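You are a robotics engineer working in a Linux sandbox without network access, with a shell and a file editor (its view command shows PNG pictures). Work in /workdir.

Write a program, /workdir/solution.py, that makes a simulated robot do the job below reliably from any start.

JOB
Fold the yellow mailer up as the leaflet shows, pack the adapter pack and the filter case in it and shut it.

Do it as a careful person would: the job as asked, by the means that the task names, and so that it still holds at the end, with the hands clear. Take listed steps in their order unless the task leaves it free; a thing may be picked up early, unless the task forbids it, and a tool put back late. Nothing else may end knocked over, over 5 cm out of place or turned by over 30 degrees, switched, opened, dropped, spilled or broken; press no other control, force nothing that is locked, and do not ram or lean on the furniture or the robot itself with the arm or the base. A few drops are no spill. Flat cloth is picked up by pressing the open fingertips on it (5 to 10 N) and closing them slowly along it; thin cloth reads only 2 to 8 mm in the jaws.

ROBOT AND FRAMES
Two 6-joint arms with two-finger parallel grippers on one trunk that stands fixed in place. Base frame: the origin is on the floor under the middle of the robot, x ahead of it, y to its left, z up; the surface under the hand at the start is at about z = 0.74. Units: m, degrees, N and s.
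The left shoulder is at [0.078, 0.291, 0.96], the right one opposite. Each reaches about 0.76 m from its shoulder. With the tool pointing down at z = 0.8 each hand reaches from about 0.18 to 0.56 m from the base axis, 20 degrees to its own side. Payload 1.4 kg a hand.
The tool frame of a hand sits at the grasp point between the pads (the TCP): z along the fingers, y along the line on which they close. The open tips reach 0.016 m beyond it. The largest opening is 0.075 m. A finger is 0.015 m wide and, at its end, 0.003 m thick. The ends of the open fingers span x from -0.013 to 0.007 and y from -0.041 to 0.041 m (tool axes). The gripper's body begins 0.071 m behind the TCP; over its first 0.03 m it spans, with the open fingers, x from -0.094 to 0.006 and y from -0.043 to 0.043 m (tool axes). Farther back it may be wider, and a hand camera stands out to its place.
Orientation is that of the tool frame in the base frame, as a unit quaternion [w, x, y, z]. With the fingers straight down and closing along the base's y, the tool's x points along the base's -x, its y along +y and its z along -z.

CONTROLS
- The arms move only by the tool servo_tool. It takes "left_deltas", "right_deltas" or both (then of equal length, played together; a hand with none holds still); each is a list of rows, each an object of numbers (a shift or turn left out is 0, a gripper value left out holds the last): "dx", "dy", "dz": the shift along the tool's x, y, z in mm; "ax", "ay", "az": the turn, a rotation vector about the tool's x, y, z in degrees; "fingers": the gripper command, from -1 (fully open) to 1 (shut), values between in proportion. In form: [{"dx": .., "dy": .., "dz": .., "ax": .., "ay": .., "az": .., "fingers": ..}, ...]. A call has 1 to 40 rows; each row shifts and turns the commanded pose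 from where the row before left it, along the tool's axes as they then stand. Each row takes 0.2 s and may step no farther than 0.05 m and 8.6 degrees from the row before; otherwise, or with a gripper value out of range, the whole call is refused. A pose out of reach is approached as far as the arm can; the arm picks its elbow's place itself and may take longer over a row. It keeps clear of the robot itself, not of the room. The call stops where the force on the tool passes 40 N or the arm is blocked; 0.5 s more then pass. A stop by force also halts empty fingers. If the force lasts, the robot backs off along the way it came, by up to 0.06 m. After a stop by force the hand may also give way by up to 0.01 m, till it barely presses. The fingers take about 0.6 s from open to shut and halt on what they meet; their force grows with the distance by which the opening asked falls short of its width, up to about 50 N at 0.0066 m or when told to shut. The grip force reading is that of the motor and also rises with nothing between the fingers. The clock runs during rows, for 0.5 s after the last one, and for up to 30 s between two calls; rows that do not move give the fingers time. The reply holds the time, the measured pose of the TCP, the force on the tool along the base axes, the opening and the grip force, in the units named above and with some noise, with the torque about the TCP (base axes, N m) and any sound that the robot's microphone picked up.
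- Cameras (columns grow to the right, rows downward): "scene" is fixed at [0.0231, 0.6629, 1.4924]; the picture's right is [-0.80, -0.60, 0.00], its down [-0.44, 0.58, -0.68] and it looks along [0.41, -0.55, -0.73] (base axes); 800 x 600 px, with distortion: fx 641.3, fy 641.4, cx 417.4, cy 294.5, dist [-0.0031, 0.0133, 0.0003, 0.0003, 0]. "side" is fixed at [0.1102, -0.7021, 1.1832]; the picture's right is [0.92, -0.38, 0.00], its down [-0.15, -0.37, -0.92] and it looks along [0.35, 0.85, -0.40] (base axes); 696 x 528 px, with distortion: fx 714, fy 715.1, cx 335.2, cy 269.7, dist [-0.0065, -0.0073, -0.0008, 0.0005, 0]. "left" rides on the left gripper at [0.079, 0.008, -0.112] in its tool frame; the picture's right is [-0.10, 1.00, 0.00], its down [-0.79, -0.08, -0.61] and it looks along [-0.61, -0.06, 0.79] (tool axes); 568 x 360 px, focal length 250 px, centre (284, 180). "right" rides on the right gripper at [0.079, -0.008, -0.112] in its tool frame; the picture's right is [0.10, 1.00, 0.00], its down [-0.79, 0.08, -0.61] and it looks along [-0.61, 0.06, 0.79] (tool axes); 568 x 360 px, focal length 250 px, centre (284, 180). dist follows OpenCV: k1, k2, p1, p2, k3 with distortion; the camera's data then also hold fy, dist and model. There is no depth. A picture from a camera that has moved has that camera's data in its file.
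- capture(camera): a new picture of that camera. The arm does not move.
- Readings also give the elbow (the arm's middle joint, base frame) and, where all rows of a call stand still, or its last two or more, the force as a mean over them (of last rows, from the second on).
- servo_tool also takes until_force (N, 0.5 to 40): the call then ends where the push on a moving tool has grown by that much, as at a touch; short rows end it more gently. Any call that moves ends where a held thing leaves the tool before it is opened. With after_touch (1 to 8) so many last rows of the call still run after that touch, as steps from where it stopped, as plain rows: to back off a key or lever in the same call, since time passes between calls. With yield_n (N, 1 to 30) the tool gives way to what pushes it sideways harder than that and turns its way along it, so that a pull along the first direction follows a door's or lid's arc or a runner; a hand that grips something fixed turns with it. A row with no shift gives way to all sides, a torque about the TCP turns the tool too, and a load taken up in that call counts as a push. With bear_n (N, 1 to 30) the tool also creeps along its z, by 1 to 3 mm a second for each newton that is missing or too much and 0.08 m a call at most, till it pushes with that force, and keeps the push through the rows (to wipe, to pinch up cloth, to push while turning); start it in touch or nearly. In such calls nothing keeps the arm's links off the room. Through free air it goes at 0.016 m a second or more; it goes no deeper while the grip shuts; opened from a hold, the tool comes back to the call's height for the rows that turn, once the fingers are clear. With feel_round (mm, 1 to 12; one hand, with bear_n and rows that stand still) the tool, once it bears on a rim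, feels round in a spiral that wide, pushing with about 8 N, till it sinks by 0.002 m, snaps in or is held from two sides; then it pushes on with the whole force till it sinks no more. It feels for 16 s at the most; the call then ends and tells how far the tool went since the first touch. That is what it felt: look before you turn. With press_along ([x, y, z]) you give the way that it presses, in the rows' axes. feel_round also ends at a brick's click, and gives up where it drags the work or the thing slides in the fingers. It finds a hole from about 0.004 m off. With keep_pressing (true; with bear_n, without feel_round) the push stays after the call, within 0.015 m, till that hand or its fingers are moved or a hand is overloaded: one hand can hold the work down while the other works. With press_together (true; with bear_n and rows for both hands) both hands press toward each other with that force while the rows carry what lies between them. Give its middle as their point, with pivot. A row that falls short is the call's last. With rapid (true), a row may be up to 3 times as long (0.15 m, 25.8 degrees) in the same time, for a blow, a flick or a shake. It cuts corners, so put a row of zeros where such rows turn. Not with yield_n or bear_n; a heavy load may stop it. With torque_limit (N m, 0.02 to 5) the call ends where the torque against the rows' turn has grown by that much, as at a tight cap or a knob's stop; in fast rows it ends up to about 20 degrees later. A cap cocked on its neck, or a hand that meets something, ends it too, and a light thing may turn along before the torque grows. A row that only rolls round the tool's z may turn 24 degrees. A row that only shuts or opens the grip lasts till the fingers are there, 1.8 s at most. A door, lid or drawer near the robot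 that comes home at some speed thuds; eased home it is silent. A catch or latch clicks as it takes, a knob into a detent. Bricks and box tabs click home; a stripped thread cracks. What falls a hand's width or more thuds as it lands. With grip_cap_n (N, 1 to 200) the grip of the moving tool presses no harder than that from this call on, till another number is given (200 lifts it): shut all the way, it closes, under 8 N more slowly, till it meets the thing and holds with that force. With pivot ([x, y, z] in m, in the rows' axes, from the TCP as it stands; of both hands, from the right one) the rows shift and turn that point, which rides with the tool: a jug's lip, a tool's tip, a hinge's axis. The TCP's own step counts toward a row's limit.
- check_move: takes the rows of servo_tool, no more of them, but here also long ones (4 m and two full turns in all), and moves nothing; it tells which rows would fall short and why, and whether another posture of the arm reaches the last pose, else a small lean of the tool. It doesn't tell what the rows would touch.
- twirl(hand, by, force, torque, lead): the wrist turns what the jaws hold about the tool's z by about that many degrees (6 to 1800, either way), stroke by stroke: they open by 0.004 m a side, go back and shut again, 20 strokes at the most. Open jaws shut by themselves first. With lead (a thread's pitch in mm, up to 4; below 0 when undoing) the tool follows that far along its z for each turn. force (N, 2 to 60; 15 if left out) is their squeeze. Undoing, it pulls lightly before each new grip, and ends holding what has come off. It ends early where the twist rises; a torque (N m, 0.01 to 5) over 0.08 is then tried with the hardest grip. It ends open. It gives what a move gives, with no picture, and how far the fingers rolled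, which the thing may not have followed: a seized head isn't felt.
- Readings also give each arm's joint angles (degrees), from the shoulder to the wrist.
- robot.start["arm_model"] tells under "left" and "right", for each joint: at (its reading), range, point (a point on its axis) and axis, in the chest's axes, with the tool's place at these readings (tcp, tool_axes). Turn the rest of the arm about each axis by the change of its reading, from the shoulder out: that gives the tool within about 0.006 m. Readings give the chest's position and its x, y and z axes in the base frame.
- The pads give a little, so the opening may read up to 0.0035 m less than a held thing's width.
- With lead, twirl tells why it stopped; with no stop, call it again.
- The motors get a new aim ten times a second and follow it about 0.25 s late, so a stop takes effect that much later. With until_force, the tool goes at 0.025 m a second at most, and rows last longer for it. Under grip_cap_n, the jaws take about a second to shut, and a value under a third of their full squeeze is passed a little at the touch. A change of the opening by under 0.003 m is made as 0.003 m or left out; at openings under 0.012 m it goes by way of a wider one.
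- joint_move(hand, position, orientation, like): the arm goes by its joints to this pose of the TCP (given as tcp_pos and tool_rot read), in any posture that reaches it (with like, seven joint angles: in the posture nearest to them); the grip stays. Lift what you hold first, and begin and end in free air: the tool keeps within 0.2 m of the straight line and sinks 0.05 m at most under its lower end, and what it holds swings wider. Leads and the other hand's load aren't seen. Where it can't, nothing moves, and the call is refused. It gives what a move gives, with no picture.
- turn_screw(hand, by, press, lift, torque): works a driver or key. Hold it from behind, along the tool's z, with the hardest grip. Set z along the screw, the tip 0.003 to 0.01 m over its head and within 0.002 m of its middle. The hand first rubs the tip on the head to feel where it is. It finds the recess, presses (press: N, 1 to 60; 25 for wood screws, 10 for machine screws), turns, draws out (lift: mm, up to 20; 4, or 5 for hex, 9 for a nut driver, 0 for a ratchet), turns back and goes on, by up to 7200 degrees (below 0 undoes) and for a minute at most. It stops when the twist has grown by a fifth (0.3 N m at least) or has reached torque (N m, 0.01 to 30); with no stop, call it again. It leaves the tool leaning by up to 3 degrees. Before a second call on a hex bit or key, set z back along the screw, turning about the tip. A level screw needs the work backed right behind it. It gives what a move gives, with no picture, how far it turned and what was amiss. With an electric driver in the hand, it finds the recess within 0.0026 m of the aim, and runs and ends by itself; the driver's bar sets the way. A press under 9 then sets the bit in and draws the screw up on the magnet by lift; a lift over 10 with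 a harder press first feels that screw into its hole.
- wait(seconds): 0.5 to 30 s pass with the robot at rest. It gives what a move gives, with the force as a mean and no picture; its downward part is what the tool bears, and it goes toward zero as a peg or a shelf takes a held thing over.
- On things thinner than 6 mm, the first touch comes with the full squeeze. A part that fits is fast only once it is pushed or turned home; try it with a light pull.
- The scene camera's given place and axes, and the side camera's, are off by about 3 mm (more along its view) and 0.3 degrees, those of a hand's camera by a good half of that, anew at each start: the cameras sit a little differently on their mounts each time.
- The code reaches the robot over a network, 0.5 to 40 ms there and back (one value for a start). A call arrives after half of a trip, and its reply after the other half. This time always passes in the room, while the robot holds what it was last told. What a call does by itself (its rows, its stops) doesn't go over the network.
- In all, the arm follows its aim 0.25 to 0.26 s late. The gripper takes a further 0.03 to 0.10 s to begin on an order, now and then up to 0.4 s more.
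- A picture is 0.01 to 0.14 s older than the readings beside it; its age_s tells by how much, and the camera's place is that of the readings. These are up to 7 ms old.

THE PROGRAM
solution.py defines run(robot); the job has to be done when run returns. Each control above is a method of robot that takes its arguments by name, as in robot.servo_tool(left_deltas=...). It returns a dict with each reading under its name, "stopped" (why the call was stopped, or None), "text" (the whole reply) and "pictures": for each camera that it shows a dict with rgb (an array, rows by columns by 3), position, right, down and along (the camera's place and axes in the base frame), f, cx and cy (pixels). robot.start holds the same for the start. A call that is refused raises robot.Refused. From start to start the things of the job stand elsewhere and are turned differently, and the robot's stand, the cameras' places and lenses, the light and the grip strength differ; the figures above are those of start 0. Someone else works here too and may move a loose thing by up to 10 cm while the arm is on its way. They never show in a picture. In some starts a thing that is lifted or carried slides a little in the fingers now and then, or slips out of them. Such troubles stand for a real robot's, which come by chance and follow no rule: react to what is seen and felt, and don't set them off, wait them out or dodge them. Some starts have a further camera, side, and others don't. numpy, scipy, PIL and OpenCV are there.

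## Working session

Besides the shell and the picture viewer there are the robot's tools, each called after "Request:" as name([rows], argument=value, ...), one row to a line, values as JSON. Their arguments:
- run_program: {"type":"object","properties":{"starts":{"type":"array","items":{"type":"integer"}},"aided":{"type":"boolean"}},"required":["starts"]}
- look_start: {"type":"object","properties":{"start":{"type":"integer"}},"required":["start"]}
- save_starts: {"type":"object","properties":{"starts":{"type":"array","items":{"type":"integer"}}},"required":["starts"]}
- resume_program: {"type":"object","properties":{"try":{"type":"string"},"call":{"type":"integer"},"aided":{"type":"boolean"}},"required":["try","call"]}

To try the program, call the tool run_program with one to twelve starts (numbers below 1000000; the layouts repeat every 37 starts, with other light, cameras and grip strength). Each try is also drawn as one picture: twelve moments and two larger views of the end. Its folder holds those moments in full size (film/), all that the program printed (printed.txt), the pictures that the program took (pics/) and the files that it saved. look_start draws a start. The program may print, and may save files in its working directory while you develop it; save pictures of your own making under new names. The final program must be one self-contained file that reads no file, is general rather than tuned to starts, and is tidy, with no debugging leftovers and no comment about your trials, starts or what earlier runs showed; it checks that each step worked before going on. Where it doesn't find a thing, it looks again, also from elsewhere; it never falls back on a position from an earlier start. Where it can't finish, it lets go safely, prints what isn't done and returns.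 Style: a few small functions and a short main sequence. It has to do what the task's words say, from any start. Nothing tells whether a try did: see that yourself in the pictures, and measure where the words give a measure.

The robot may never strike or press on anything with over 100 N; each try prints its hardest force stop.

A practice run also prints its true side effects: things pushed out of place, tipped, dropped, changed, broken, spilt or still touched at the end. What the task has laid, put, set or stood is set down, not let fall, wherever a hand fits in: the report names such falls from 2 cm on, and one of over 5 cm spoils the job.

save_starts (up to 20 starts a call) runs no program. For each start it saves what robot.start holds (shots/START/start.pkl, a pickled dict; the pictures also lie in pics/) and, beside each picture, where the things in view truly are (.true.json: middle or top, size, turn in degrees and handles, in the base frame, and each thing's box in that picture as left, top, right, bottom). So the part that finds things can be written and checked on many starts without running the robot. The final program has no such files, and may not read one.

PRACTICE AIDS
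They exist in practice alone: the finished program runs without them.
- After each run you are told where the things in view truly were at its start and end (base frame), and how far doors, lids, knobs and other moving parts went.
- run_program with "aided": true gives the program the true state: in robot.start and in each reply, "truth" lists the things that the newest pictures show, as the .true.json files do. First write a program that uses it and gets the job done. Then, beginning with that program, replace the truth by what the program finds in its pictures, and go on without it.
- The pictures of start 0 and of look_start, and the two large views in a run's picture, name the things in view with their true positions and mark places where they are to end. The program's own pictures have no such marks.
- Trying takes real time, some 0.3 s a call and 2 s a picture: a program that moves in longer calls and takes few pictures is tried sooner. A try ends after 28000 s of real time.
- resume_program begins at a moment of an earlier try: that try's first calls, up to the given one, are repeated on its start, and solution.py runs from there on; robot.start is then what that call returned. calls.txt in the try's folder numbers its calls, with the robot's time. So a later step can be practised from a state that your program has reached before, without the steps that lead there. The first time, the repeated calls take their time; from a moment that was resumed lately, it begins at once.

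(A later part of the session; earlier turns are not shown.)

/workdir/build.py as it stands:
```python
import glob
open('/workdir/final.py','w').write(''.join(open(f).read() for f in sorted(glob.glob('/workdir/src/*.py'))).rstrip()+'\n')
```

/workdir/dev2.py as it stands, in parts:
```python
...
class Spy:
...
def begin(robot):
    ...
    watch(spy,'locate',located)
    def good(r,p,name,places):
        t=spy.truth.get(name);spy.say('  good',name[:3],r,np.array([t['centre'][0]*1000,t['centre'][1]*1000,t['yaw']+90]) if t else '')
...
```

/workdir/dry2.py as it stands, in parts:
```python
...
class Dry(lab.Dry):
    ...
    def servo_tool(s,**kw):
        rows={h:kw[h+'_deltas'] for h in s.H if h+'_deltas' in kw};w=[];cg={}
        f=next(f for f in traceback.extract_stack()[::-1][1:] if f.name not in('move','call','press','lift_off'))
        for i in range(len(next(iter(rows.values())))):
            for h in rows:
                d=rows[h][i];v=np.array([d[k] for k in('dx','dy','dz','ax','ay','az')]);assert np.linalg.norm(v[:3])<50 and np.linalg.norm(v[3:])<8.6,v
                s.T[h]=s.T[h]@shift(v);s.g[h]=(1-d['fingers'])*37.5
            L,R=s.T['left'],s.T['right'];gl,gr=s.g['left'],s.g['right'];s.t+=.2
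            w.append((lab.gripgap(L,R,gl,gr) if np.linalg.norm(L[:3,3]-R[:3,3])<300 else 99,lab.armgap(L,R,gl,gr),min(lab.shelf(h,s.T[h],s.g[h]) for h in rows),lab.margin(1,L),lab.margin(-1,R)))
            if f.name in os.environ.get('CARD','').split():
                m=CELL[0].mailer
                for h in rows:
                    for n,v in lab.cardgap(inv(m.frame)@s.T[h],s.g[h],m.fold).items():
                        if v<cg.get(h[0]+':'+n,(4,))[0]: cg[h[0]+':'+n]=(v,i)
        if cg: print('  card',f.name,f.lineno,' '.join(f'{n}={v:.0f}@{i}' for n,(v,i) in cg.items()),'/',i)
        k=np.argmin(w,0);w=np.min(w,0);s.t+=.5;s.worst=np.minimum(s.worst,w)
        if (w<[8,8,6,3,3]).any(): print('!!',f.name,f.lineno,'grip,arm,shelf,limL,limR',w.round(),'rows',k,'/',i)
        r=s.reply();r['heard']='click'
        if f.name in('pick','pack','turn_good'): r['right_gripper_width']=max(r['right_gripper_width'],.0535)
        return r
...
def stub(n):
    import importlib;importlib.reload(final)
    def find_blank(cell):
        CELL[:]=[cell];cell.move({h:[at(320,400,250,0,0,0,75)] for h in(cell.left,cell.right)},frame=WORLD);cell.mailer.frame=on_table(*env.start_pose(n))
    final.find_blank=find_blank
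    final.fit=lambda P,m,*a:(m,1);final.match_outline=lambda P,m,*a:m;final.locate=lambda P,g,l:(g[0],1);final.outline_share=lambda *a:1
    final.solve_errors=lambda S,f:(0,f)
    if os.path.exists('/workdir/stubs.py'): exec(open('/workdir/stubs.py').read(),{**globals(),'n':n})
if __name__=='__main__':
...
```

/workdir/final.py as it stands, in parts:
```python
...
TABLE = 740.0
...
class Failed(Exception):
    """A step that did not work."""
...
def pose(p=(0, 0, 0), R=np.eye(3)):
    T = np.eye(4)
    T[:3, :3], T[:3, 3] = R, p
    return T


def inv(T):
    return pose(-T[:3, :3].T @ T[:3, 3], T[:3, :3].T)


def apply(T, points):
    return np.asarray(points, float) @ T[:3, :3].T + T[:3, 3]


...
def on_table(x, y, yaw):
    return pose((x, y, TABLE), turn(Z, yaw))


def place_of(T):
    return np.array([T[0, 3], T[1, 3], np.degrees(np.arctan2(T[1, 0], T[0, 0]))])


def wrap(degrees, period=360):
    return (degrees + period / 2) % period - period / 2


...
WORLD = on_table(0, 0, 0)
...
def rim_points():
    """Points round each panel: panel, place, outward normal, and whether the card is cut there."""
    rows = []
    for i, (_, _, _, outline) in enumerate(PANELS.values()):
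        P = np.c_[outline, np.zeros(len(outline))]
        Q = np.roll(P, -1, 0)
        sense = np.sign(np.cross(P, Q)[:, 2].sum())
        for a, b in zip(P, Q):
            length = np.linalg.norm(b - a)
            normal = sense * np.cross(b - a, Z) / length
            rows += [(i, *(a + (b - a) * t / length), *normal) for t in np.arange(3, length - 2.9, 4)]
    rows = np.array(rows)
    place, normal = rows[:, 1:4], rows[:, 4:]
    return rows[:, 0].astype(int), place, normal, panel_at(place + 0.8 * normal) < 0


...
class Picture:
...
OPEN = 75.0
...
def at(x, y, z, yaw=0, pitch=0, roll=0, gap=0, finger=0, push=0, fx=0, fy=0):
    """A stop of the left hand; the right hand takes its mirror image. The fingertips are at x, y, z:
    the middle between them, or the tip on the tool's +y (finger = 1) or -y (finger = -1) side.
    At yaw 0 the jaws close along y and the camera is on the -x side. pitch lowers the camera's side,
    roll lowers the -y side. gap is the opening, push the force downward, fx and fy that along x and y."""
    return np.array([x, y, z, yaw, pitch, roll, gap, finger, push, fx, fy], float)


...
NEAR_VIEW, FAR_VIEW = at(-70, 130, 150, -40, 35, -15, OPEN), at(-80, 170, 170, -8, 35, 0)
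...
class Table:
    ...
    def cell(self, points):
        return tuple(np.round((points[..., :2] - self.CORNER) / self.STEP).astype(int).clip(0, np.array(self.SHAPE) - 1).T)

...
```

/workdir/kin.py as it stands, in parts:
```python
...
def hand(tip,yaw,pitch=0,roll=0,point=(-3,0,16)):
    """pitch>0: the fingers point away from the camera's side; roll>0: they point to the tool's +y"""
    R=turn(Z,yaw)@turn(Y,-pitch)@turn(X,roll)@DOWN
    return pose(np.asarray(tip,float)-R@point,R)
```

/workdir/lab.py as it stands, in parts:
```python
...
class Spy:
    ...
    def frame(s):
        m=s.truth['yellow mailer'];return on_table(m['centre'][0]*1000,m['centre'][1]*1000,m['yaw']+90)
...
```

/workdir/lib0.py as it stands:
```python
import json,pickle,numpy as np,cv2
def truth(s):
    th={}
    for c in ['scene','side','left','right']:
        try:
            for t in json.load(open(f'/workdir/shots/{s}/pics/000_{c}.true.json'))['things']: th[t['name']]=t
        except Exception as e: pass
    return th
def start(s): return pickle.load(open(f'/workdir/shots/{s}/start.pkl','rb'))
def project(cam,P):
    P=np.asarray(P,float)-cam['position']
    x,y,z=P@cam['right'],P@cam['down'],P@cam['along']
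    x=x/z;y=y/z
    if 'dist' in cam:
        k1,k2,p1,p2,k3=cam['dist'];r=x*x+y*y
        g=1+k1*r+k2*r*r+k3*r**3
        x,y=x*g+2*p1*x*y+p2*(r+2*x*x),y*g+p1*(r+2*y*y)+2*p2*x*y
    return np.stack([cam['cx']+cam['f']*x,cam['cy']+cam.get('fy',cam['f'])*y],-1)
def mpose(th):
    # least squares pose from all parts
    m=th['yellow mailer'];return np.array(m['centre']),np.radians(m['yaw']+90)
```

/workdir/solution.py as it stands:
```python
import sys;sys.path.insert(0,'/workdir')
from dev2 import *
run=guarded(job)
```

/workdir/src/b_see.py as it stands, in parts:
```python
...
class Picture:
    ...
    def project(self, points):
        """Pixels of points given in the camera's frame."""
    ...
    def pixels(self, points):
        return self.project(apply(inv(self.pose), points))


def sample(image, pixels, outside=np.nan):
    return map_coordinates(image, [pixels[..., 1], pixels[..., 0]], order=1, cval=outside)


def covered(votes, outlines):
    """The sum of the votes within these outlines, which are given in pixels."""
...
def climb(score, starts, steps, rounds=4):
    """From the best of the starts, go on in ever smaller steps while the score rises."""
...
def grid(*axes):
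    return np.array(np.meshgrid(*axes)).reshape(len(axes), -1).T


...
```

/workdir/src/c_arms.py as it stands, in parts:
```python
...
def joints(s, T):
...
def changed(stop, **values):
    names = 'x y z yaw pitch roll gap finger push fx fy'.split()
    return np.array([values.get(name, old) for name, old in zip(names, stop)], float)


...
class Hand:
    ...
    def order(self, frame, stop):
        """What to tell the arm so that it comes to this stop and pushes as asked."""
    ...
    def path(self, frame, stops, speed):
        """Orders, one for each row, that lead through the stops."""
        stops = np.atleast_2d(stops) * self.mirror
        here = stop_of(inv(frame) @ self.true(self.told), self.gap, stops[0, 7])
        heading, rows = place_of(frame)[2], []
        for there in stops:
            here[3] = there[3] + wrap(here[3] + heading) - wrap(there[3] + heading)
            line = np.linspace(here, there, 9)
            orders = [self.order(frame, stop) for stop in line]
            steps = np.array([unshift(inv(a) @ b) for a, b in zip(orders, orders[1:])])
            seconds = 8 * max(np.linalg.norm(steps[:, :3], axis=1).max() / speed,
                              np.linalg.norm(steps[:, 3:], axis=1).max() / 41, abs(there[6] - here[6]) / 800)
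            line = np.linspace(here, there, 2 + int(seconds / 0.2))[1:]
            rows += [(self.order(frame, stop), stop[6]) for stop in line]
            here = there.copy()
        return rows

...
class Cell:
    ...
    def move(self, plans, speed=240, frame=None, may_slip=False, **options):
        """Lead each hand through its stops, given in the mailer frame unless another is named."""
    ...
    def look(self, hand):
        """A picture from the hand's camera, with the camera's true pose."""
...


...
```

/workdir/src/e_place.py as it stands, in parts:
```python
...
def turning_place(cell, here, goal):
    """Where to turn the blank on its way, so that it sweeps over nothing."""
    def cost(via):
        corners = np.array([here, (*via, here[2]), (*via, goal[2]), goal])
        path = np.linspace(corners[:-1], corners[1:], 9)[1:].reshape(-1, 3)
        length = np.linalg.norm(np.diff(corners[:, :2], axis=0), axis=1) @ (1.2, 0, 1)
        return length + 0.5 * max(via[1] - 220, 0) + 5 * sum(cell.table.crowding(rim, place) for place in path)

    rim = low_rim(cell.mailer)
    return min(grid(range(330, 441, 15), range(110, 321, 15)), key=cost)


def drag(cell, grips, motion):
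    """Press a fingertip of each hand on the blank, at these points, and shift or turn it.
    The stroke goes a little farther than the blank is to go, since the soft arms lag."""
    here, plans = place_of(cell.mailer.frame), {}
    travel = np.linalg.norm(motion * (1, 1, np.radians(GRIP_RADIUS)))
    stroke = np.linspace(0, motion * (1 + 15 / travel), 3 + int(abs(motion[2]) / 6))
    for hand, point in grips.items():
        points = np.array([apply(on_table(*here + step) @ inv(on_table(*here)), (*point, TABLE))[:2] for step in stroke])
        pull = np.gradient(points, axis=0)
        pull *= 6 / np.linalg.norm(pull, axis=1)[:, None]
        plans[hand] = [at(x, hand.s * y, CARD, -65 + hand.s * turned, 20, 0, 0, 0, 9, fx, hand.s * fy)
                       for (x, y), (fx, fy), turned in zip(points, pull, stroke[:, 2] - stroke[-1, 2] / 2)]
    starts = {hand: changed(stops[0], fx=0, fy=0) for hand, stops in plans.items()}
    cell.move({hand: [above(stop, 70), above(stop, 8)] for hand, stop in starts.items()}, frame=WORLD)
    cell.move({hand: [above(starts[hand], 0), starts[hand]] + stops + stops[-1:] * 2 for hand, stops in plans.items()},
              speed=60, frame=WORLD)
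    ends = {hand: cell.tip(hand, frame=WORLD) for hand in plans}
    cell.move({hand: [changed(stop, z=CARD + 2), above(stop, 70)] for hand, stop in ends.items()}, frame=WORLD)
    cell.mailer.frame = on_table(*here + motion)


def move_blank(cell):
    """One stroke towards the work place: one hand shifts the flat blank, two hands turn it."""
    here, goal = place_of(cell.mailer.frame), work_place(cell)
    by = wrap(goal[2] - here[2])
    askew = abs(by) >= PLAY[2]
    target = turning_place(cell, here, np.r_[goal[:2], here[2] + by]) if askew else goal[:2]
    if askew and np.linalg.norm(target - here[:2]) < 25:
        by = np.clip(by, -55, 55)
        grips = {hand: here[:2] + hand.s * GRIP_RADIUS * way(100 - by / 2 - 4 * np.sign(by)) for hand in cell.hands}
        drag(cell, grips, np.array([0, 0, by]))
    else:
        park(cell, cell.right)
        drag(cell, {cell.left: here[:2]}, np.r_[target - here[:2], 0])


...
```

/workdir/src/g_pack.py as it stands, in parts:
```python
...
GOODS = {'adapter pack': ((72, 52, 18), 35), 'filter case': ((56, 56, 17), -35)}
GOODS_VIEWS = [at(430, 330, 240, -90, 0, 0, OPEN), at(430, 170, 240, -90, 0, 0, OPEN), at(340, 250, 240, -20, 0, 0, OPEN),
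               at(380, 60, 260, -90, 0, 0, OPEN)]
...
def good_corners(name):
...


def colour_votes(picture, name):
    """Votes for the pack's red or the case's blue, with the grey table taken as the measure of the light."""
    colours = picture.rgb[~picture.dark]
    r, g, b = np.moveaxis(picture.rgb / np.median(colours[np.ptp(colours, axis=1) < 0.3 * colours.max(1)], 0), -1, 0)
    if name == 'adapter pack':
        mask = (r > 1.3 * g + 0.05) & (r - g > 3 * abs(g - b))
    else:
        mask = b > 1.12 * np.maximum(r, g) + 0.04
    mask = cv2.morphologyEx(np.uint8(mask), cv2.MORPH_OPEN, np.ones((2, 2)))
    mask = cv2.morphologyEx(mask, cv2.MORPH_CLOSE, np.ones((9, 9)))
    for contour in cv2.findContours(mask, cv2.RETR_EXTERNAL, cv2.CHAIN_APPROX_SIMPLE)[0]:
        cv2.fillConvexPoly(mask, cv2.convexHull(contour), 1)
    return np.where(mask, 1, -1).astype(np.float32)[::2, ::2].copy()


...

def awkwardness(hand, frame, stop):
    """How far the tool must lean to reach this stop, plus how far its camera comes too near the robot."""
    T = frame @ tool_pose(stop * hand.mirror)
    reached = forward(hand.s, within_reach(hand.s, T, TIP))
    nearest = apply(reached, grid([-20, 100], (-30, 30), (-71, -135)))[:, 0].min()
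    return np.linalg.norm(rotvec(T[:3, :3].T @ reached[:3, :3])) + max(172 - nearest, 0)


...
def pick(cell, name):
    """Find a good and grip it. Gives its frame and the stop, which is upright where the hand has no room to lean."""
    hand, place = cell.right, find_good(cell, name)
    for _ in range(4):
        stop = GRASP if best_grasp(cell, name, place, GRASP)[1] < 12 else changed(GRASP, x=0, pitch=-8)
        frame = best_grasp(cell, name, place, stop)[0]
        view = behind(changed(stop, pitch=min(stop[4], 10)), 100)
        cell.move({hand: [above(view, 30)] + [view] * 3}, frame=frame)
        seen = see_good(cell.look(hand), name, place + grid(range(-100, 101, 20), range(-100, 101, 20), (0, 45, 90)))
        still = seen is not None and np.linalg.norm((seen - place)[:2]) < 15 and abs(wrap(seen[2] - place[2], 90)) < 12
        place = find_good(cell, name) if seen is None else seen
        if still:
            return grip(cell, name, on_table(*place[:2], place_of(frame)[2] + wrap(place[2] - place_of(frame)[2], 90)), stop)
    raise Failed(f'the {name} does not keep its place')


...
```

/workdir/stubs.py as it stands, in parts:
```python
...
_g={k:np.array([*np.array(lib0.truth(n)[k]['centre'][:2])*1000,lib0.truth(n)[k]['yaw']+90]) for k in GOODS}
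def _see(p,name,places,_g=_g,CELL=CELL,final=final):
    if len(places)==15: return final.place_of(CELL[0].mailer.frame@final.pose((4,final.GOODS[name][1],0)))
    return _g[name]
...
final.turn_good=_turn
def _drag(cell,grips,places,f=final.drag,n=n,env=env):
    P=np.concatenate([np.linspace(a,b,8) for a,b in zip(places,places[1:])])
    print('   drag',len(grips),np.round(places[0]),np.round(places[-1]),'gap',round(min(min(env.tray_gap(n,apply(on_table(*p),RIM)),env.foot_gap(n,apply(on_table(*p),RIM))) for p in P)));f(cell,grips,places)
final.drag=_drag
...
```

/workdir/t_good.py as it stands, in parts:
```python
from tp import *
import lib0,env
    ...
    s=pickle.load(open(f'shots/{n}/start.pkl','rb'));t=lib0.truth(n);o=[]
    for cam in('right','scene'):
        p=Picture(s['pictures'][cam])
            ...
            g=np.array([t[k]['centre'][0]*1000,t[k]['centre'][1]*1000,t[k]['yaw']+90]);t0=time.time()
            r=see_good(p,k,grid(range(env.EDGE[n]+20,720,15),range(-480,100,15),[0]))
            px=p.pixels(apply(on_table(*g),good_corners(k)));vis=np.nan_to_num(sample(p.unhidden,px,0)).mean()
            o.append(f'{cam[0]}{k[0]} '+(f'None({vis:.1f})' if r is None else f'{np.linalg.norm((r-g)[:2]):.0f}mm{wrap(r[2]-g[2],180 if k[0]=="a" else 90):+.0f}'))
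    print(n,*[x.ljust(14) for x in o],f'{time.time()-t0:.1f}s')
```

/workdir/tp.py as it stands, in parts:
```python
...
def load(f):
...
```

View /workdir/v/a.png

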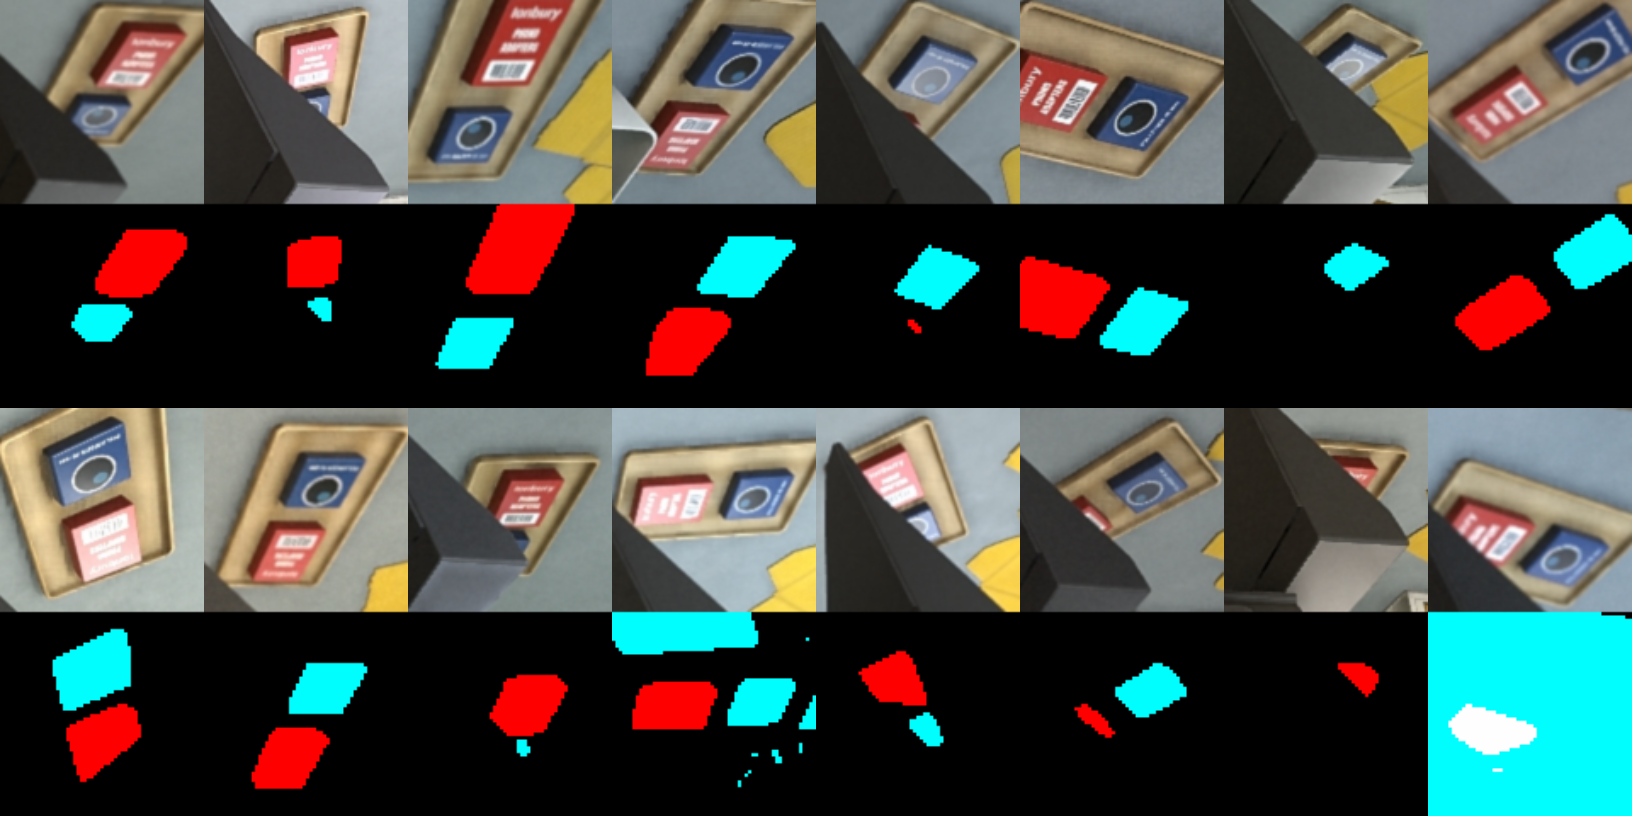

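```bash
cd /workdir && python - <<'E'
def sub(f,a,b):
    s=open(f).read();assert s.count(a)==1,(f,a,s.count(a));open(f,'w').write(s.replace(a,b))
s=open('src/g_pack.py').read()
a=s.index('def colour_votes(');b=s.index('def awkwardness')
s=s[:a]+'''def colour_patches(picture, name):
    """Convex outlines of what has the pack's red or the case's blue; the grey table is the measure of the light."""
    pixel = picture.pixels(grid(range(250, 650, 10), range(-400, 400, 10), [TABLE]))
    colours = np.stack([sample(c, pixel) for c in cv2.split(picture.rgb)], -1)[sample(picture.unhidden, pixel, 0) > 0.99]
    r, g, b = np.moveaxis(picture.rgb / np.median(colours[np.ptp(colours, axis=1) < 0.3 * colours.max(1)], 0), -1, 0)
    for level in (1.08, 1.17, 1.3):
        if name == 'adapter pack':
            mask = (r > level ** 2 * g + 0.05) & (r - g > 3 * abs(g - b))
        else:
            mask = b > level * np.maximum(r, g) + 0.03
        mask = cv2.morphologyEx(np.uint8(mask), cv2.MORPH_OPEN, np.ones((2, 2)))
        mask = cv2.morphologyEx(mask, cv2.MORPH_CLOSE, np.ones((7, 7)))
        hulls = map(cv2.convexHull, cv2.findContours(mask, cv2.RETR_EXTERNAL, cv2.CHAIN_APPROX_SIMPLE)[0])
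        yield from (np.float32(hull) - 0.5 for hull in hulls if 300 < cv2.contourArea(hull) < 20000)


def see_good(picture, name):
    """The place where a patch of the good's colour, size and shape lies in the picture; or None."""
    def overlap(patch, place):
        outline = cv2.convexHull(np.float32(picture.pixels(apply(on_table(*place), good_corners(name)))))
        shared = cv2.intersectConvexConvex(patch, outline)[0]
        return shared / (cv2.contourArea(patch) + cv2.contourArea(outline) - shared)

    best, found = 0.72, None
    for patch in colour_patches(picture, name):
        x, y = picture.on_plane(cv2.minAreaRect(patch)[0], TABLE + 13)
        if 180 < x < 780 and abs(y) < 560:
            place = climb(lambda v: overlap(patch, v), grid([x], [y], range(0, 180, 20)), [6, 6, 12], 5)
            if overlap(patch, place) > best:
                best, found = overlap(patch, place), place
    return found


def see_packed(cell, name):
    """Look into the mailer: the place of this good if it is there, or None."""
    view = at(-20, 10, 130, -90, -8, 0, OPEN)
    cell.move({cell.left: [changed(view, x=-40, y=110)] + [view] * 3})
    place = see_good(cell.look(cell.left), name)
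    cell.move({cell.left: [changed(view, x=-40, y=110), FAR_VIEW]})
    return place if place is not None and (abs(apply(inv(cell.mailer.frame), (*place[:2], TABLE))) < (55, 85, 1)).all() else None


def find_good(cell, name):
    for view in GOODS_VIEWS:
        cell.move({cell.right: [view] * 3}, frame=WORLD)
        place = see_good(cell.look(cell.right), name)
        if place is not None:
            return place
    raise Failed(f'the {name} is not to be found')


'''+s[b:]
s=s.replace("see_good(cell.look(hand), name, place + grid(range(-100, 101, 20), range(-100, 101, 20), (0, 45, 90)))","see_good(cell.look(hand), name)")
open('src/g_pack.py','w').write(s)
sub('src/b_see.py',"""        return self.project(apply(inv(self.pose), points))
""","""        return self.project(apply(inv(self.pose), points))

    def on_plane(self, pixel, height):
        \"\"\"Where the ray through a pixel of a hand camera comes to this height.\"\"\"
        d, eye = self.data, self.pose[:3, 3]
        ray = self.pose[:3, :3] @ (pixel[0] + 0.5 - d['cx'], pixel[1] + 0.5 - d['cy'], d['f'])
        return eye[:2] + ray[:2] * (height - eye[2]) / min(ray[2], -1)
""")
sub('dev2.py',"def good(r,p,name,places)","def good(r,p,name)")
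s=open('stubs.py').read().replace("def _see(p,name,places,_g=_g,CELL=CELL,final=final):\n    if len(places)==15: return final.place_of(CELL[0].mailer.frame@final.pose((4,final.GOODS[name][1],0)))","_in=set()\ndef _pack(cell,name,f=final.pack,_in=_in): f(cell,name);_in.add(name)\nfinal.pack=_pack\ndef _see(p,name,_g=_g,CELL=CELL,final=final,_in=_in):\n    if name in _in: return final.place_of(CELL[0].mailer.frame@final.pose((4,final.GOODS[name][1],0)))")
s=s.replace("def _drag(cell,grips,places,f=final.drag,n=n,env=env):\n","def _drag(cell,grips,motion,f=final.drag,n=n,env=env):\n    places=[place_of(cell.mailer.frame),place_of(cell.mailer.frame)+motion]\n").replace("f(cell,grips,places)","f(cell,grips,motion)")
open('stubs.py','w').write(s)
s=open('t_good.py').read().replace(",grid(range(env.EDGE[n]+20,720,15),range(-480,100,15),[0])","").replace("('right','scene')","('right',)").replace("print(n,*[x.ljust(14) for x in o],f'{time.time()-t0:.1f}s')","print(n,*o,end=' | ')")
s+='''
print()
for f in sorted(glob.glob('runs/071_start[02]/pic*.pkl')):
    if pickle.load(open(f,'rb'))['where'] not in('find_good','pick','see_packed'): continue
    p,d=load(f);t=d['truth'];o=[]
    for k in GOODS:
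        g=np.array([t[k]['centre'][0]*1000,t[k]['centre'][1]*1000,t[k]['yaw']+90]);r=see_good(p,k)
        o.append('-' if r is None else str(np.r_[(r-g)[:2],wrap(r[2]-g[2],180 if k[0]=="a" else 90)].round()))
    if o!=['-','-']: print(f[9:],d['where'],*o)
'''
open('t_good.py','w').write(s)
E
python build.py; time python t_good.py
```

```text
0 ra 11mm-7 rf 19mm-8 | 1 ra 7mm+1 rf None(0.8) | 2 ra None(0.6) rf None(0.1) | 3 ra 13mm+4 rf None(1.0) | 4 ra None(0.5) rf 24mm-6 | 5 ra 23mm+5 rf None(1.0) | 6 ra None(0.8) rf 16mm-7 | 7 ra 57mm-2 rf None(0.6) | 8 ra 6mm-2 rf 3mm-1 | 9 ra 25mm+2 rf None(1.0) | 10 ra 11mm+4 rf 8mm+4 | 11 ra 14mm-3 rf 22mm+2 | 12 ra 3mm-1 rf 4mm+4 | 13 ra 11mm-4 rf None(1.0) | 14 ra None(0.5) rf 6mm+1 | 15 ra None(1.0) rf None(1.0) | 16 ra None(0.5) rf 10mm-1 | 17 ra 19mm-2 rf None(1.0) | 18 ra None(1.0) rf None(1.0) | 19 ra 24mm+2 rf 22mm+8 | 20 ra 12mm+1 rf 12mm-4 | 21 ra 2mm-0 rf 1mm-4 | 22 ra 10mm+1 rf 18mm+4 | 23 ra 16mm-0 rf 13mm+15 | 24 ra 25mm+2 rf 29mm-8 | 25 ra 8mm+6 rf 6mm+12 | 26 ra 14mm+3 rf None(1.0) | 27 ra 16mm+0 rf 16mm+0 | 28 ra 19mm+2 rf None(0.2) | 29 ra 27mm+0 rf None(1.0) | 30 ra 15mm+0 rf None(1.0) | 31 ra 19mm-8 rf None(0.9) | 32 ra 19mm+2 rf None(1.0) | 33 ra 14mm+0 rf 11mm+2 | 34 ra None(1.0) rf 14mm-1 | 35 ra None(1.0) rf None(0.9) | 36 ra 37mm-26 rf 53mm-9 | 
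start0/pic168.pkl find_good [-4. -4. -1.] [-5. -2.  3.]
start0/pic170.pkl pick [ 0.  1. -0.] -
start0/pic179.pkl see_packed [ 44.  25. -90.] -
start0/pic185.pkl find_good - [-5. -3.  5.]
start0/pic187.pkl find_good [-4. -1.  4.] [ -3. -10.   4.]
start0/pic189.pkl find_good - [-0. -5. -1.]
start0/pic191.pkl find_good [-3. -0. -0.] -
start0/pic193.pkl see_packed [44. 16. 90.] -
start0/pic198.pkl find_good - [-5. -3.  5.]
start0/pic200.pkl find_good [ -2.  -1. -15.] [ -2. -11.  -2.]
start0/pic202.pkl find_good - [-1. -4. -1.]
start0/pic204.pkl find_good [  1.  -4. -23.] -
start0/pic212.pkl pick [ 4. -2.  0.] -
start0/pic214.pkl find_good [10.  0.  0.] -
start0/pic237.pkl find_good - [ 2. -5. -1.]
start0/pic247.pkl find_good - [-4. -2.  5.]
start0/pic249.pkl find_good - [ -2. -11.  -3.]
start0/pic251.pkl find_good - [-0. -4.  0.]
start2/pic218.pkl find_good [-4.  1. -0.] [-3.  7. -4.]
start2/pic222.pkl find_good - [-3.  3. 16.]
start2/pic234.pkl find_good [-4.  1.  0.] [-3.  6. -5.]
start2/pic238.pkl find_good - [-1.  3. 15.]
start2/pic250.pkl find_good [-4.  1. -0.] [-3.  6. -5.]
start2/pic254.pkl find_good - [-1.  3. 14.]
start2/pic266.pkl find_good [-4.  0. -0.] [-2.  6. -5.]
start2/pic270.pkl find_good - [-2.  2. 14.]
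real	0m6.058s
user	0m6.131s
sys	0m0.200s
```

```bash
cd /workdir && python - <<'E'
from tp import *
import lib0,final
print({k:{tuple(lib0.truth(n)[k].get('size',())) for n in range(37)} for k in list(GOODS)+['goods tray','yellow mailer']})
ims=[]
for n in (9,13,17,26,30,15):
    s=pickle.load(open(f'shots/{n}/start.pkl','rb'));t=lib0.truth(n);k='filter case';p=Picture(s['pictures']['right'])
    g=np.array([t[k]['centre'][0]*1000,t[k]['centre'][1]*1000,t[k]['yaw']+90])
    o=cv2.convexHull(np.float32(p.pixels(apply(on_table(*g),good_corners(k)))))
    print(n,t[k]['centre'],cv2.contourArea(o),[(round(cv2.contourArea(h)),p.on_plane(cv2.minAreaRect(h)[0],753).round()) for h in colour_patches(p,k)])
E
```

```text
Traceback (most recent call last):
  File "<stdin>", line 3, in <module>
KeyError: 'goods tray'
```

```bash
cd /workdir && python - <<'E'
from tp import *
import lib0,final
print({k:{tuple(lib0.truth(n)[k].get('size',())) for n in range(37)} for k in list(GOODS)+['yellow mailer']})
ims=[]
for n in (9,13,17,26,30,15):
    s=pickle.load(open(f'shots/{n}/start.pkl','rb'));t=lib0.truth(n);k='filter case';p=Picture(s['pictures']['right'])
    g=np.array([t[k]['centre'][0]*1000,t[k]['centre'][1]*1000,t[k]['yaw']+90])
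    o=cv2.convexHull(np.float32(p.pixels(apply(on_table(*g),good_corners(k)))))
    print(n,t[k]['centre'],cv2.contourArea(o),[(round(cv2.contourArea(h)),p.on_plane(cv2.minAreaRect(h)[0],753).round()) for h in colour_patches(p,k)])
E
```

```text
{'adapter pack': {(0.052, 0.072, 0.018)}, 'filter case': {(0.056, 0.056, 0.017)}, 'yellow mailer': {(0.176, 0.113, 0.003)}}
9 [0.394, -0.126, 0.752] 1515.4192770300433 [(982, array([ 386., -144.])), (941, array([ 385., -143.])), (661, array([ 377., -151.]))]
13 [0.436, -0.135, 0.752] 1910.6249009612948 [(1263, array([ 435., -141.])), (1192, array([ 434., -143.])), (1119, array([ 434., -142.]))]
17 [0.362, -0.113, 0.752] 1940.8073000099976 [(1237, array([ 366., -136.])), (1198, array([ 365., -135.])), (1124, array([ 365., -135.]))]
26 [0.394, -0.112, 0.752] 1499.7431016243063 [(996, array([ 403., -108.])), (948, array([ 404., -108.])), (892, array([ 404., -108.]))]
30 [0.438, -0.108, 0.752] 1137.26837333804 [(786, array([ 422., -117.])), (725, array([ 421., -116.]))]
15 [0.399, -0.352, 0.752] 1430.7362771651242 [(978, array([ 404., -368.])), (539, array([ 389., -376.]))]
```

```bash
cd /workdir && python - <<'E'
from tp import *
import lib0,final
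ims=[]
def show(p,g,k='filter case'):
    u,v=p.pixels(apply(on_table(*g),(0,0,12))[None])[0].astype(int);im=cv2.copyMakeBorder(p.rgb[...,::-1].astype(np.uint8),99,99,99,99,0)[v+59:v+139,u+59:u+139]
    im=cv2.resize(im,None,fx=4,fy=4,interpolation=cv2.INTER_CUBIC);f=lambda P:np.int32((np.reshape(P,(-1,2))-(u-40,v-40)+.5)*4)
    cv2.polylines(im,[f(cv2.convexHull(np.float32(p.pixels(apply(on_table(*g),good_corners(k))))))],True,(0,255,0))
    cv2.polylines(im,[f(next(colour_patches(p,k)))],True,(0,0,255));ims.append(im)
for n in (9,13,17):
    s=pickle.load(open(f'shots/{n}/start.pkl','rb'));t=lib0.truth(n);k='filter case';p=Picture(s['pictures']['right'])
    show(p,[*p.on_plane(cv2.minAreaRect(next(colour_patches(p,k)))[0],753),t[k]['yaw']])
for f in('runs/071_start0/pic168.pkl','runs/071_start2/pic218.pkl'):
    p,d=load(f);show(p,see_good(p,k))
cv2.imwrite('v/a.png',np.hstack(ims))
E
```

```text
(no output)
```

View /workdir/v/a.png

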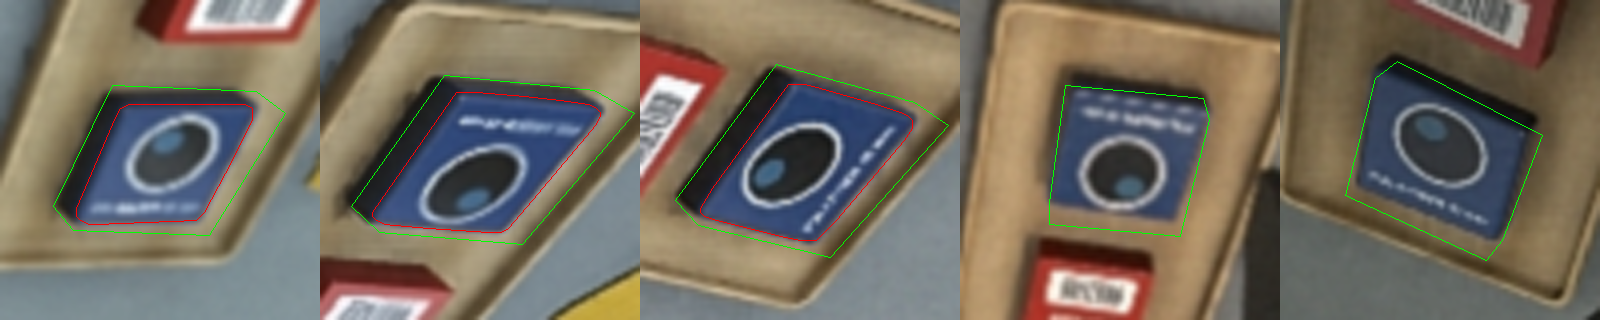

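```bash
cd /workdir && python - <<'E'
def sub(f,a,b):
    s=open(f).read();assert s.count(a)==1,(f,a,s.count(a));open(f,'w').write(s.replace(a,b))
sub('src/g_pack.py',"""        outline = cv2.convexHull(np.float32(picture.pixels(apply(on_table(*place), good_corners(name)))))
""","""        outline = cv2.convexHull(np.float32(picture.pixels(apply(on_table(*place), coloured))))
""")
sub('src/g_pack.py',"""    best, found = 0.72, None
""","""    coloured = good_corners(name) if name == 'adapter pack' else grid((-25.5, 25.5), (-25.5, 25.5), [20.5])
    best, found = 0.78, None
""")
sub('src/g_pack.py',"TABLE + 13)","TABLE + coloured[:, 2].mean())")
E
python build.py; time python t_good.py; python dry2.py 0 4 8 25 2>&1 | grep -v solved
```

```text
0 ra 11mm-8 rf 24mm-8 | 1 ra 6mm+4 rf 19mm+3 | 2 ra None(0.6) rf None(0.1) | 3 ra 13mm+4 rf 33mm-1 | 4 ra None(0.5) rf 18mm+2 | 5 ra 23mm+6 rf None(1.0) | 6 ra None(0.8) rf 8mm+1 | 7 ra 56mm-1 rf 48mm-6 | 8 ra 7mm-1 rf 6mm-0 | 9 ra 25mm+2 rf 27mm+2 | 10 ra 12mm+4 rf 6mm+4 | 11 ra 14mm-2 rf 13mm-3 | 12 ra 3mm-1 rf 2mm+0 | 13 ra 11mm+5 rf 16mm+0 | 14 ra None(0.5) rf 4mm+1 | 15 ra None(1.0) rf 21mm+1 | 16 ra None(0.5) rf 11mm-1 | 17 ra 19mm-1 rf 30mm+0 | 18 ra None(1.0) rf None(1.0) | 19 ra 24mm+1 rf 29mm+2 | 20 ra 12mm+1 rf 4mm+0 | 21 ra 3mm-1 rf 6mm+0 | 22 ra 10mm+1 rf 13mm+4 | 23 ra 16mm-0 rf 12mm+2 | 24 ra 25mm+2 rf 30mm+2 | 25 ra 9mm+7 rf 16mm+1 | 26 ra 14mm+2 rf 8mm+0 | 27 ra 16mm+0 rf 12mm+0 | 28 ra 19mm+2 rf None(0.2) | 29 ra 27mm+0 rf None(1.0) | 30 ra 16mm+0 rf 25mm-0 | 31 ra 20mm-8 rf 20mm+0 | 32 ra 18mm+3 rf None(1.0) | 33 ra 14mm+0 rf 11mm+0 | 34 ra None(1.0) rf 29mm+0 | 35 ra None(1.0) rf None(0.9) | 36 ra 37mm-26 rf None(1.0) | 
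start0/pic168.pkl find_good [-4. -4. -1.] [ -4. -10.   1.]
start0/pic170.pkl pick [ 0.  1. -0.] -
start0/pic179.pkl see_packed [ 44.  25. -90.] -
start0/pic185.pkl find_good - [ -4. -11.   1.]
start0/pic187.pkl find_good [-4. -1.  4.] [ -1. -11.  -1.]
start0/pic189.pkl find_good - [-3. -9.  0.]
start0/pic191.pkl find_good [-4. -0. -0.] -
start0/pic198.pkl find_good - [ -4. -11.  -1.]
start0/pic200.pkl find_good - [ -1. -12.  -1.]
start0/pic202.pkl find_good - [-4. -8. -2.]
start0/pic212.pkl pick [ 4. -2.  0.] -
start0/pic214.pkl find_good [11.  0.  0.] -
start0/pic233.pkl find_good - [-1. -9. -1.]
start0/pic237.pkl find_good - [-4. -9.  1.]
start0/pic247.pkl find_good - [ -4. -11.   1.]
start0/pic249.pkl find_good - [ -0. -12.  -1.]
start0/pic251.pkl find_good - [-3. -8.  0.]
start2/pic218.pkl find_good [-4.  1.  0.] [-8. -2.  1.]
start2/pic222.pkl find_good - [-11.   2.   0.]
start2/pic234.pkl find_good [-4.  1. -0.] [-8. -2.  0.]
start2/pic238.pkl find_good - [-12.   2.  -0.]
start2/pic250.pkl find_good [-5.  1.  0.] [-8. -3.  1.]
start2/pic254.pkl find_good - [-11.   2.   1.]
start2/pic266.pkl find_good [-4.  1. -0.] [-8. -3.  2.]
start2/pic270.pkl find_good - [-10.   1.   0.]
   box to [392. 194.  10.]
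   box to [392. 140.  10.]
pack the adapter pack: the adapter pack is not in the fingers
pack the adapter pack: the adapter pack is not in the fingers
pack the adapter pack: the adapter pack is not in the fingers
pack the adapter pack: the adapter pack is not in the fingers
pack the adapter pack x4
ENDED Failed('could not pack the adapter pack') ['job:90', 'pack_goods:1383', 'achieve:97', 'achieve:1346']
dry 0 231 calls 431 s [11.  16.3 26.4  6.   6. ]
   drag 2 [317. 136. -61.] [317. 136.  -6.] gap 47
!! drag 807 grip,arm,shelf,limL,limR [46. 44. -2. 19. 52.] rows [13 12  4  0  0] / 14
!! drag 808 grip,arm,shelf,limL,limR [ 55.  67. -34.  15.  55.] rows [ 0  0 15 15 15] / 17
!! drag 811 grip,arm,shelf,limL,limR [ 70.  83. -28.  16.  44.] rows [0 0 0 0 2] / 2
   drag 2 [317. 136.  -6.] [317. 136.  10.] gap 64
   drag 1 [317. 136.  10.] [362. 140.  10.] gap 19
slide the blank within reach x3
   box to [392. 140.  10.]
pack the adapter pack: the adapter pack is not in the fingers
pack the adapter pack: the adapter pack is not in the fingers
pack the adapter pack: the adapter pack is not in the fingers
pack the adapter pack: the adapter pack is not in the fingers
pack the adapter pack x4
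ENDED Failed('could not pack the adapter pack') ['job:90', 'pack_goods:1383', 'achieve:97', 'achieve:1346']
dry 4 242 calls 447 s [ 11.2  11.1 -34.5   6.    6. ]
   drag 1 [346.  73.   1.] [345. 110.   1.] gap 29
   drag 2 [345. 110.   1.] [345. 110.  10.] gap 28
   drag 1 [345. 110.  10.] [350. 140.  10.] gap 17
slide the blank within reach x3
   box to [392. 140.  10.]
pack the adapter pack: the adapter pack is not in the fingers
pack the adapter pack: the adapter pack is not in the fingers
pack the adapter pack: the adapter pack is not in the fingers
pack the adapter pack: the adapter pack is not in the fingers
pack the adapter pack x4
ENDED Failed('could not pack the adapter pack') ['job:90', 'pack_goods:1383', 'achieve:97', 'achieve:1346']
dry 8 243 calls 455 s [11.2 11.1 14.1  6.   6. ]
   drag 2 [ 400.  303. -130.] [400. 303. -75.] gap 32
   drag 2 [400. 303. -75.] [400. 303. -20.] gap 33
   drag 1 [400. 303. -20.] [390. 230. -20.] gap 64
   drag 2 [390. 230. -20.] [390. 230.  10.] gap 27
slide the blank within reach x4
   box to [392. 140.  10.]
pack the adapter pack: the adapter pack is not in the fingers
pack the adapter pack: the adapter pack is not in the fingers
pack the adapter pack: the adapter pack is not in the fingers
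pack the adapter pack: the adapter pack is not in the fingers
pack the adapter pack x4
ENDED Failed('could not pack the adapter pack') ['job:90', 'pack_goods:1383', 'achieve:97', 'achieve:1346']
dry 25 248 calls 457 s [ 9.7 20.9 20.1  5.9  6. ]
real	0m5.200s
user	0m5.335s
sys	0m0.171s
```

```bash
cd /workdir && sed -i "s/-65 + hand.s \* turned/-88 + hand.s * turned/" src/e_place.py && sed -i "s/in('pick','pack','turn_good')/in('pick','pack','turn_good','grip','fetch')/" dry2.py && python build.py && (python dry2.py 0 4 8 25 22 > /tmp/d1.txt 2>&1 & python dry2.py 33 31 29 2 14 > /tmp/d2.txt 2>&1; wait); cat /tmp/d1.txt /tmp/d2.txt | grep -v "solved\|^slide\|drag 1\|box to"
```

```text
!! fold_tuck 1259 grip,arm,shelf,limL,limR [ 49.   2. 106.  29.   8.] rows [38 37 28  0 36] / 39
!! fold_tuck 1259 grip,arm,shelf,limL,limR [ 50.   4. 121.  29. -99.] rows [ 0  0 22  0 21] / 39
!! fold_tuck 1259 grip,arm,shelf,limL,limR [ inf 244. 167.  29. -57.] rows [ 0  3 27  0 19] / 29
!! survey 718 grip,arm,shelf,limL,limR [ 99. 153.  91.  29. -50.] rows [ 0 37  0  0  7] / 39
dry 0 268 calls 544 s [ 11.    1.9  26.4   6.  -99. ]
   drag 2 [317. 136. -61.] [317. 136.  -6.] gap 47
!! drag 808 grip,arm,shelf,limL,limR [50. 57. -5.  8. 45.] rows [ 0  0 16  0 15] / 17
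!! drag 811 grip,arm,shelf,limL,limR [67. 71. -5. 17. 33.] rows [0 0 0 0 2] / 2
   drag 2 [317. 136.  -6.] [317. 136.  10.] gap 64
!! fold_tuck 1259 grip,arm,shelf,limL,limR [48. -1. 98. 28.  8.] rows [38 37 27  0 35] / 39
!! fold_tuck 1259 grip,arm,shelf,limL,limR [ 48.  -1. 113.  28. -99.] rows [ 0  0  8  0 14] / 39
!! fold_tuck 1259 grip,arm,shelf,limL,limR [ inf 244. 157.  28. -50.] rows [ 0  0 23  0 15] / 25
!! survey 718 grip,arm,shelf,limL,limR [ 99. 152.  91.  28. -55.] rows [ 0 34  0  0  6] / 39
dry 4 279 calls 563 s [ 11.2  -1.   -4.9   6.  -99. ]
   drag 2 [345. 110.   1.] [345. 110.  10.] gap 28
   turn good [ 252. -227.  -46.]
!! fold_tuck 1259 grip,arm,shelf,limL,limR [48. -1. 98. 28.  8.] rows [38 37 27  0 35] / 39
!! fold_tuck 1259 grip,arm,shelf,limL,limR [ 48.  -1. 113.  28. -99.] rows [ 0  0  8  0 14] / 39
!! fold_tuck 1259 grip,arm,shelf,limL,limR [ inf 244. 157.  28. -50.] rows [ 0  0 23  0 15] / 25
!! survey 718 grip,arm,shelf,limL,limR [ 99. 152.  91.  28. -55.] rows [ 0 34  0  0  6] / 39
dry 8 289 calls 574 s [ 11.2  -1.   14.1   6.  -99. ]
   drag 2 [ 400.  303. -130.] [400. 303. -75.] gap 32
   drag 2 [400. 303. -75.] [400. 303. -20.] gap 33
   drag 2 [390. 230. -20.] [390. 230.  10.] gap 27
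!! fold_tuck 1259 grip,arm,shelf,limL,limR [ 49.   2. 106.  29.   8.] rows [38 37 28  0 36] / 39
!! fold_tuck 1259 grip,arm,shelf,limL,limR [ 50.   4. 121.  29. -99.] rows [ 0  0 22  0 21] / 39
!! fold_tuck 1259 grip,arm,shelf,limL,limR [ inf 244. 167.  29. -57.] rows [ 0  3 27  0 19] / 29
!! survey 718 grip,arm,shelf,limL,limR [ 99. 153.  91.  29. -50.] rows [ 0 37  0  0  7] / 39
dry 25 285 calls 574 s [  9.7   1.9  20.1   5.8 -99. ]
   drag 2 [435. 110.  69.] [435. 110.  14.] gap 39
!! fold_tuck 1259 grip,arm,shelf,limL,limR [ 87. 110. 202.  28. -56.] rows [ 0  0 39  0 30] / 39
!! survey 718 grip,arm,shelf,limL,limR [ 99. 150.  91.  28. -52.] rows [ 0 34  0  0  5] / 39
dry 22 273 calls 558 s [ 11.5  12.2   6.8   6.  -55.7]
   drag 2 [330. 155.  71.] [330. 155.  16.] gap 46
   drag 2 [330. 155.  16.] [330. 155.  10.] gap 38
!! fold_tuck 1259 grip,arm,shelf,limL,limR [48. -1. 98. 28.  8.] rows [38 37 27  0 35] / 39
!! fold_tuck 1259 grip,arm,shelf,limL,limR [ 48.  -1. 113.  28. -99.] rows [ 0  0  8  0 14] / 39
!! fold_tuck 1259 grip,arm,shelf,limL,limR [ inf 244. 157.  28. -50.] rows [ 0  0 23  0 15] / 25
!! survey 718 grip,arm,shelf,limL,limR [ 99. 152.  91.  28. -55.] rows [ 0 34  0  0  6] / 39
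dry 33 286 calls 577 s [ 11.2  -1.   14.1   4.9 -99. ]
   drag 2 [318. 261.  34.] [318. 261.  10.] gap 31
!! fold_tuck 1259 grip,arm,shelf,limL,limR [ 49.   2. 106.  29.   8.] rows [38 37 28  0 36] / 39
!! fold_tuck 1259 grip,arm,shelf,limL,limR [ 50.   4. 121.  29. -99.] rows [ 0  0 22  0 21] / 39
!! fold_tuck 1259 grip,arm,shelf,limL,limR [ inf 244. 167.  29. -57.] rows [ 0  3 27  0 19] / 29
!! survey 718 grip,arm,shelf,limL,limR [ 99. 153.  91.  29. -50.] rows [ 0 37  0  0  7] / 39
dry 31 273 calls 556 s [  9.2   1.9  22.2   4.8 -99. ]
   drag 2 [435. 215.  72.] [435. 215.  17.] gap 33
   drag 2 [435. 215.  17.] [435. 215.  10.] gap 34
!! fold_tuck 1259 grip,arm,shelf,limL,limR [ 49.   2. 106.  29.   8.] rows [38 37 28  0 36] / 39
!! fold_tuck 1259 grip,arm,shelf,limL,limR [ 50.   4. 121.  29. -99.] rows [ 0  0 22  0 21] / 39
!! fold_tuck 1259 grip,arm,shelf,limL,limR [ inf 244. 167.  29. -57.] rows [ 0  3 27  0 19] / 29
!! survey 718 grip,arm,shelf,limL,limR [ 99. 153.  91.  29. -50.] rows [ 0 37  0  0  7] / 39
dry 29 286 calls 576 s [ 10.7   1.9  22.8   4.8 -99. ]
   drag 2 [405. 110.  -4.] [405. 110.  10.] gap 99
!! fold_tuck 1259 grip,arm,shelf,limL,limR [48. -1. 98. 28.  8.] rows [37 37 27  0 35] / 39
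!! fold_tuck 1259 grip,arm,shelf,limL,limR [ 48.  -1. 113.  28. -99.] rows [ 0  0  8  0 14] / 39
!! fold_tuck 1259 grip,arm,shelf,limL,limR [ inf 244. 157.  28. -50.] rows [ 0  0 23  0 15] / 25
!! survey 718 grip,arm,shelf,limL,limR [ 99. 152.  91.  28. -55.] rows [ 0 34  0  0  6] / 39
dry 2 272 calls 548 s [ 11.2  -1.   24.3   6.  -99. ]
   drag 2 [360. 215.  26.] [360. 215.  10.] gap 18
   turn good [ 251. -255.  -10.]
!! fold_tuck 1259 grip,arm,shelf,limL,limR [48. -1. 98. 28.  8.] rows [37 37 27  0 35] / 39
!! fold_tuck 1259 grip,arm,shelf,limL,limR [ 48.  -1. 113.  28. -99.] rows [ 0  0  8  0 14] / 39
!! fold_tuck 1259 grip,arm,shelf,limL,limR [ inf 244. 157.  28. -50.] rows [ 0  0 23  0 15] / 25
!! survey 718 grip,arm,shelf,limL,limR [ 99. 152.  91.  28. -55.] rows [ 0 34  0  0  6] / 39
dry 14 289 calls 580 s [ 10.5  -1.   23.9   6.  -99. ]
```

```bash
cd /workdir && python - <<'E'
def sub(f,a,b):
    s=open(f).read();assert s.count(a)==1,(f,a,s.count(a));open(f,'w').write(s.replace(a,b))
sub('src/c_arms.py',"""        heading, rows = place_of(frame)[2], []
        for there in stops:
            here[3] = there[3] + wrap(here[3] + heading) - wrap(there[3] + heading)
            line = np.linspace(here, there, 9)
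            orders = [self.order(frame, stop) for stop in line]
""","""        rows = []
        for there in stops:
            short = wrap(here[3] - there[3])
            for way_round in (short, short - 360 * np.sign(short)):
                here[3] = there[3] + way_round
                orders = [self.order(frame, stop) for stop in np.linspace(here, there, 9)]
                if abs(np.diff([joints(self.s, order)[5] for order in orders])).max() < 120:
                    break
""")
sub('src/e_place.py',"target - here[:2]) < 25:","target - here[:2]) < 20:")
sub('src/e_place.py',"range(330, 441, 15)","range(345, 441, 15)")
sub('src/e_place.py',"CARD, -88 + hand.s * turned, 20,","CARD, -88 + hand.s * turned, 10,")
E
python build.py && (python dry2.py 0 4 8 25 22 > /tmp/d1.txt 2>&1 & python dry2.py 33 31 29 2 14 > /tmp/d2.txt 2>&1; wait); cat /tmp/d1.txt /tmp/d2.txt | grep -v "solved\|^slide\|drag 1\|box to"
```

```text
dry 0 265 calls 516 s [11.  16.3 26.4  6.   6. ]
   drag 2 [345. 140. -61.] [345. 140.  -6.] gap 35
!! drag 810 grip,arm,shelf,limL,limR [20.  4. 73. 13. 41.] rows [12 10  5 10  3] / 12
   drag 2 [345. 140.  -6.] [345. 140.  10.] gap 35
dry 4 283 calls 547 s [11.2  3.8 23.8  6.   6. ]
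   drag 2 [345. 110.   1.] [345. 110.  10.] gap 28
   turn good [ 252. -227.  -46.]
dry 8 286 calls 548 s [11.2 11.1 14.1  6.   6. ]
   drag 2 [ 400.  303. -130.] [400. 303. -75.] gap 32
   drag 2 [400. 303. -75.] [400. 303. -20.] gap 33
   drag 2 [390. 230. -20.] [390. 230.  10.] gap 27
dry 25 282 calls 546 s [ 9.7 16.7 20.1  5.9  6. ]
   drag 2 [435. 110.  69.] [435. 110.  14.] gap 39
dry 22 269 calls 526 s [11.5 12.2  6.8  6.   6. ]
   drag 2 [345. 140.  71.] [345. 140.  16.] gap 28
   drag 2 [345. 140.  16.] [345. 140.  10.] gap 19
dry 33 276 calls 539 s [11.2 11.2  9.1  6.   6. ]
   drag 2 [345. 260.  34.] [345. 260.  10.] gap 18
dry 31 277 calls 539 s [ 9.2 19.5 22.2  4.9  6. ]
   drag 2 [435. 215.  72.] [435. 215.  17.] gap 33
   drag 2 [435. 215.  17.] [435. 215.  10.] gap 34
dry 29 283 calls 548 s [10.7 17.7 22.8  4.8  6. ]
   drag 2 [405. 110.  -4.] [405. 110.  10.] gap 99
dry 2 269 calls 521 s [11.2 11.1 24.3  6.   6. ]
   drag 2 [360. 215.  26.] [360. 215.  10.] gap 18
   turn good [ 251. -255.  -10.]
dry 14 286 calls 553 s [10.5  8.4 23.9  6.   6. ]
```

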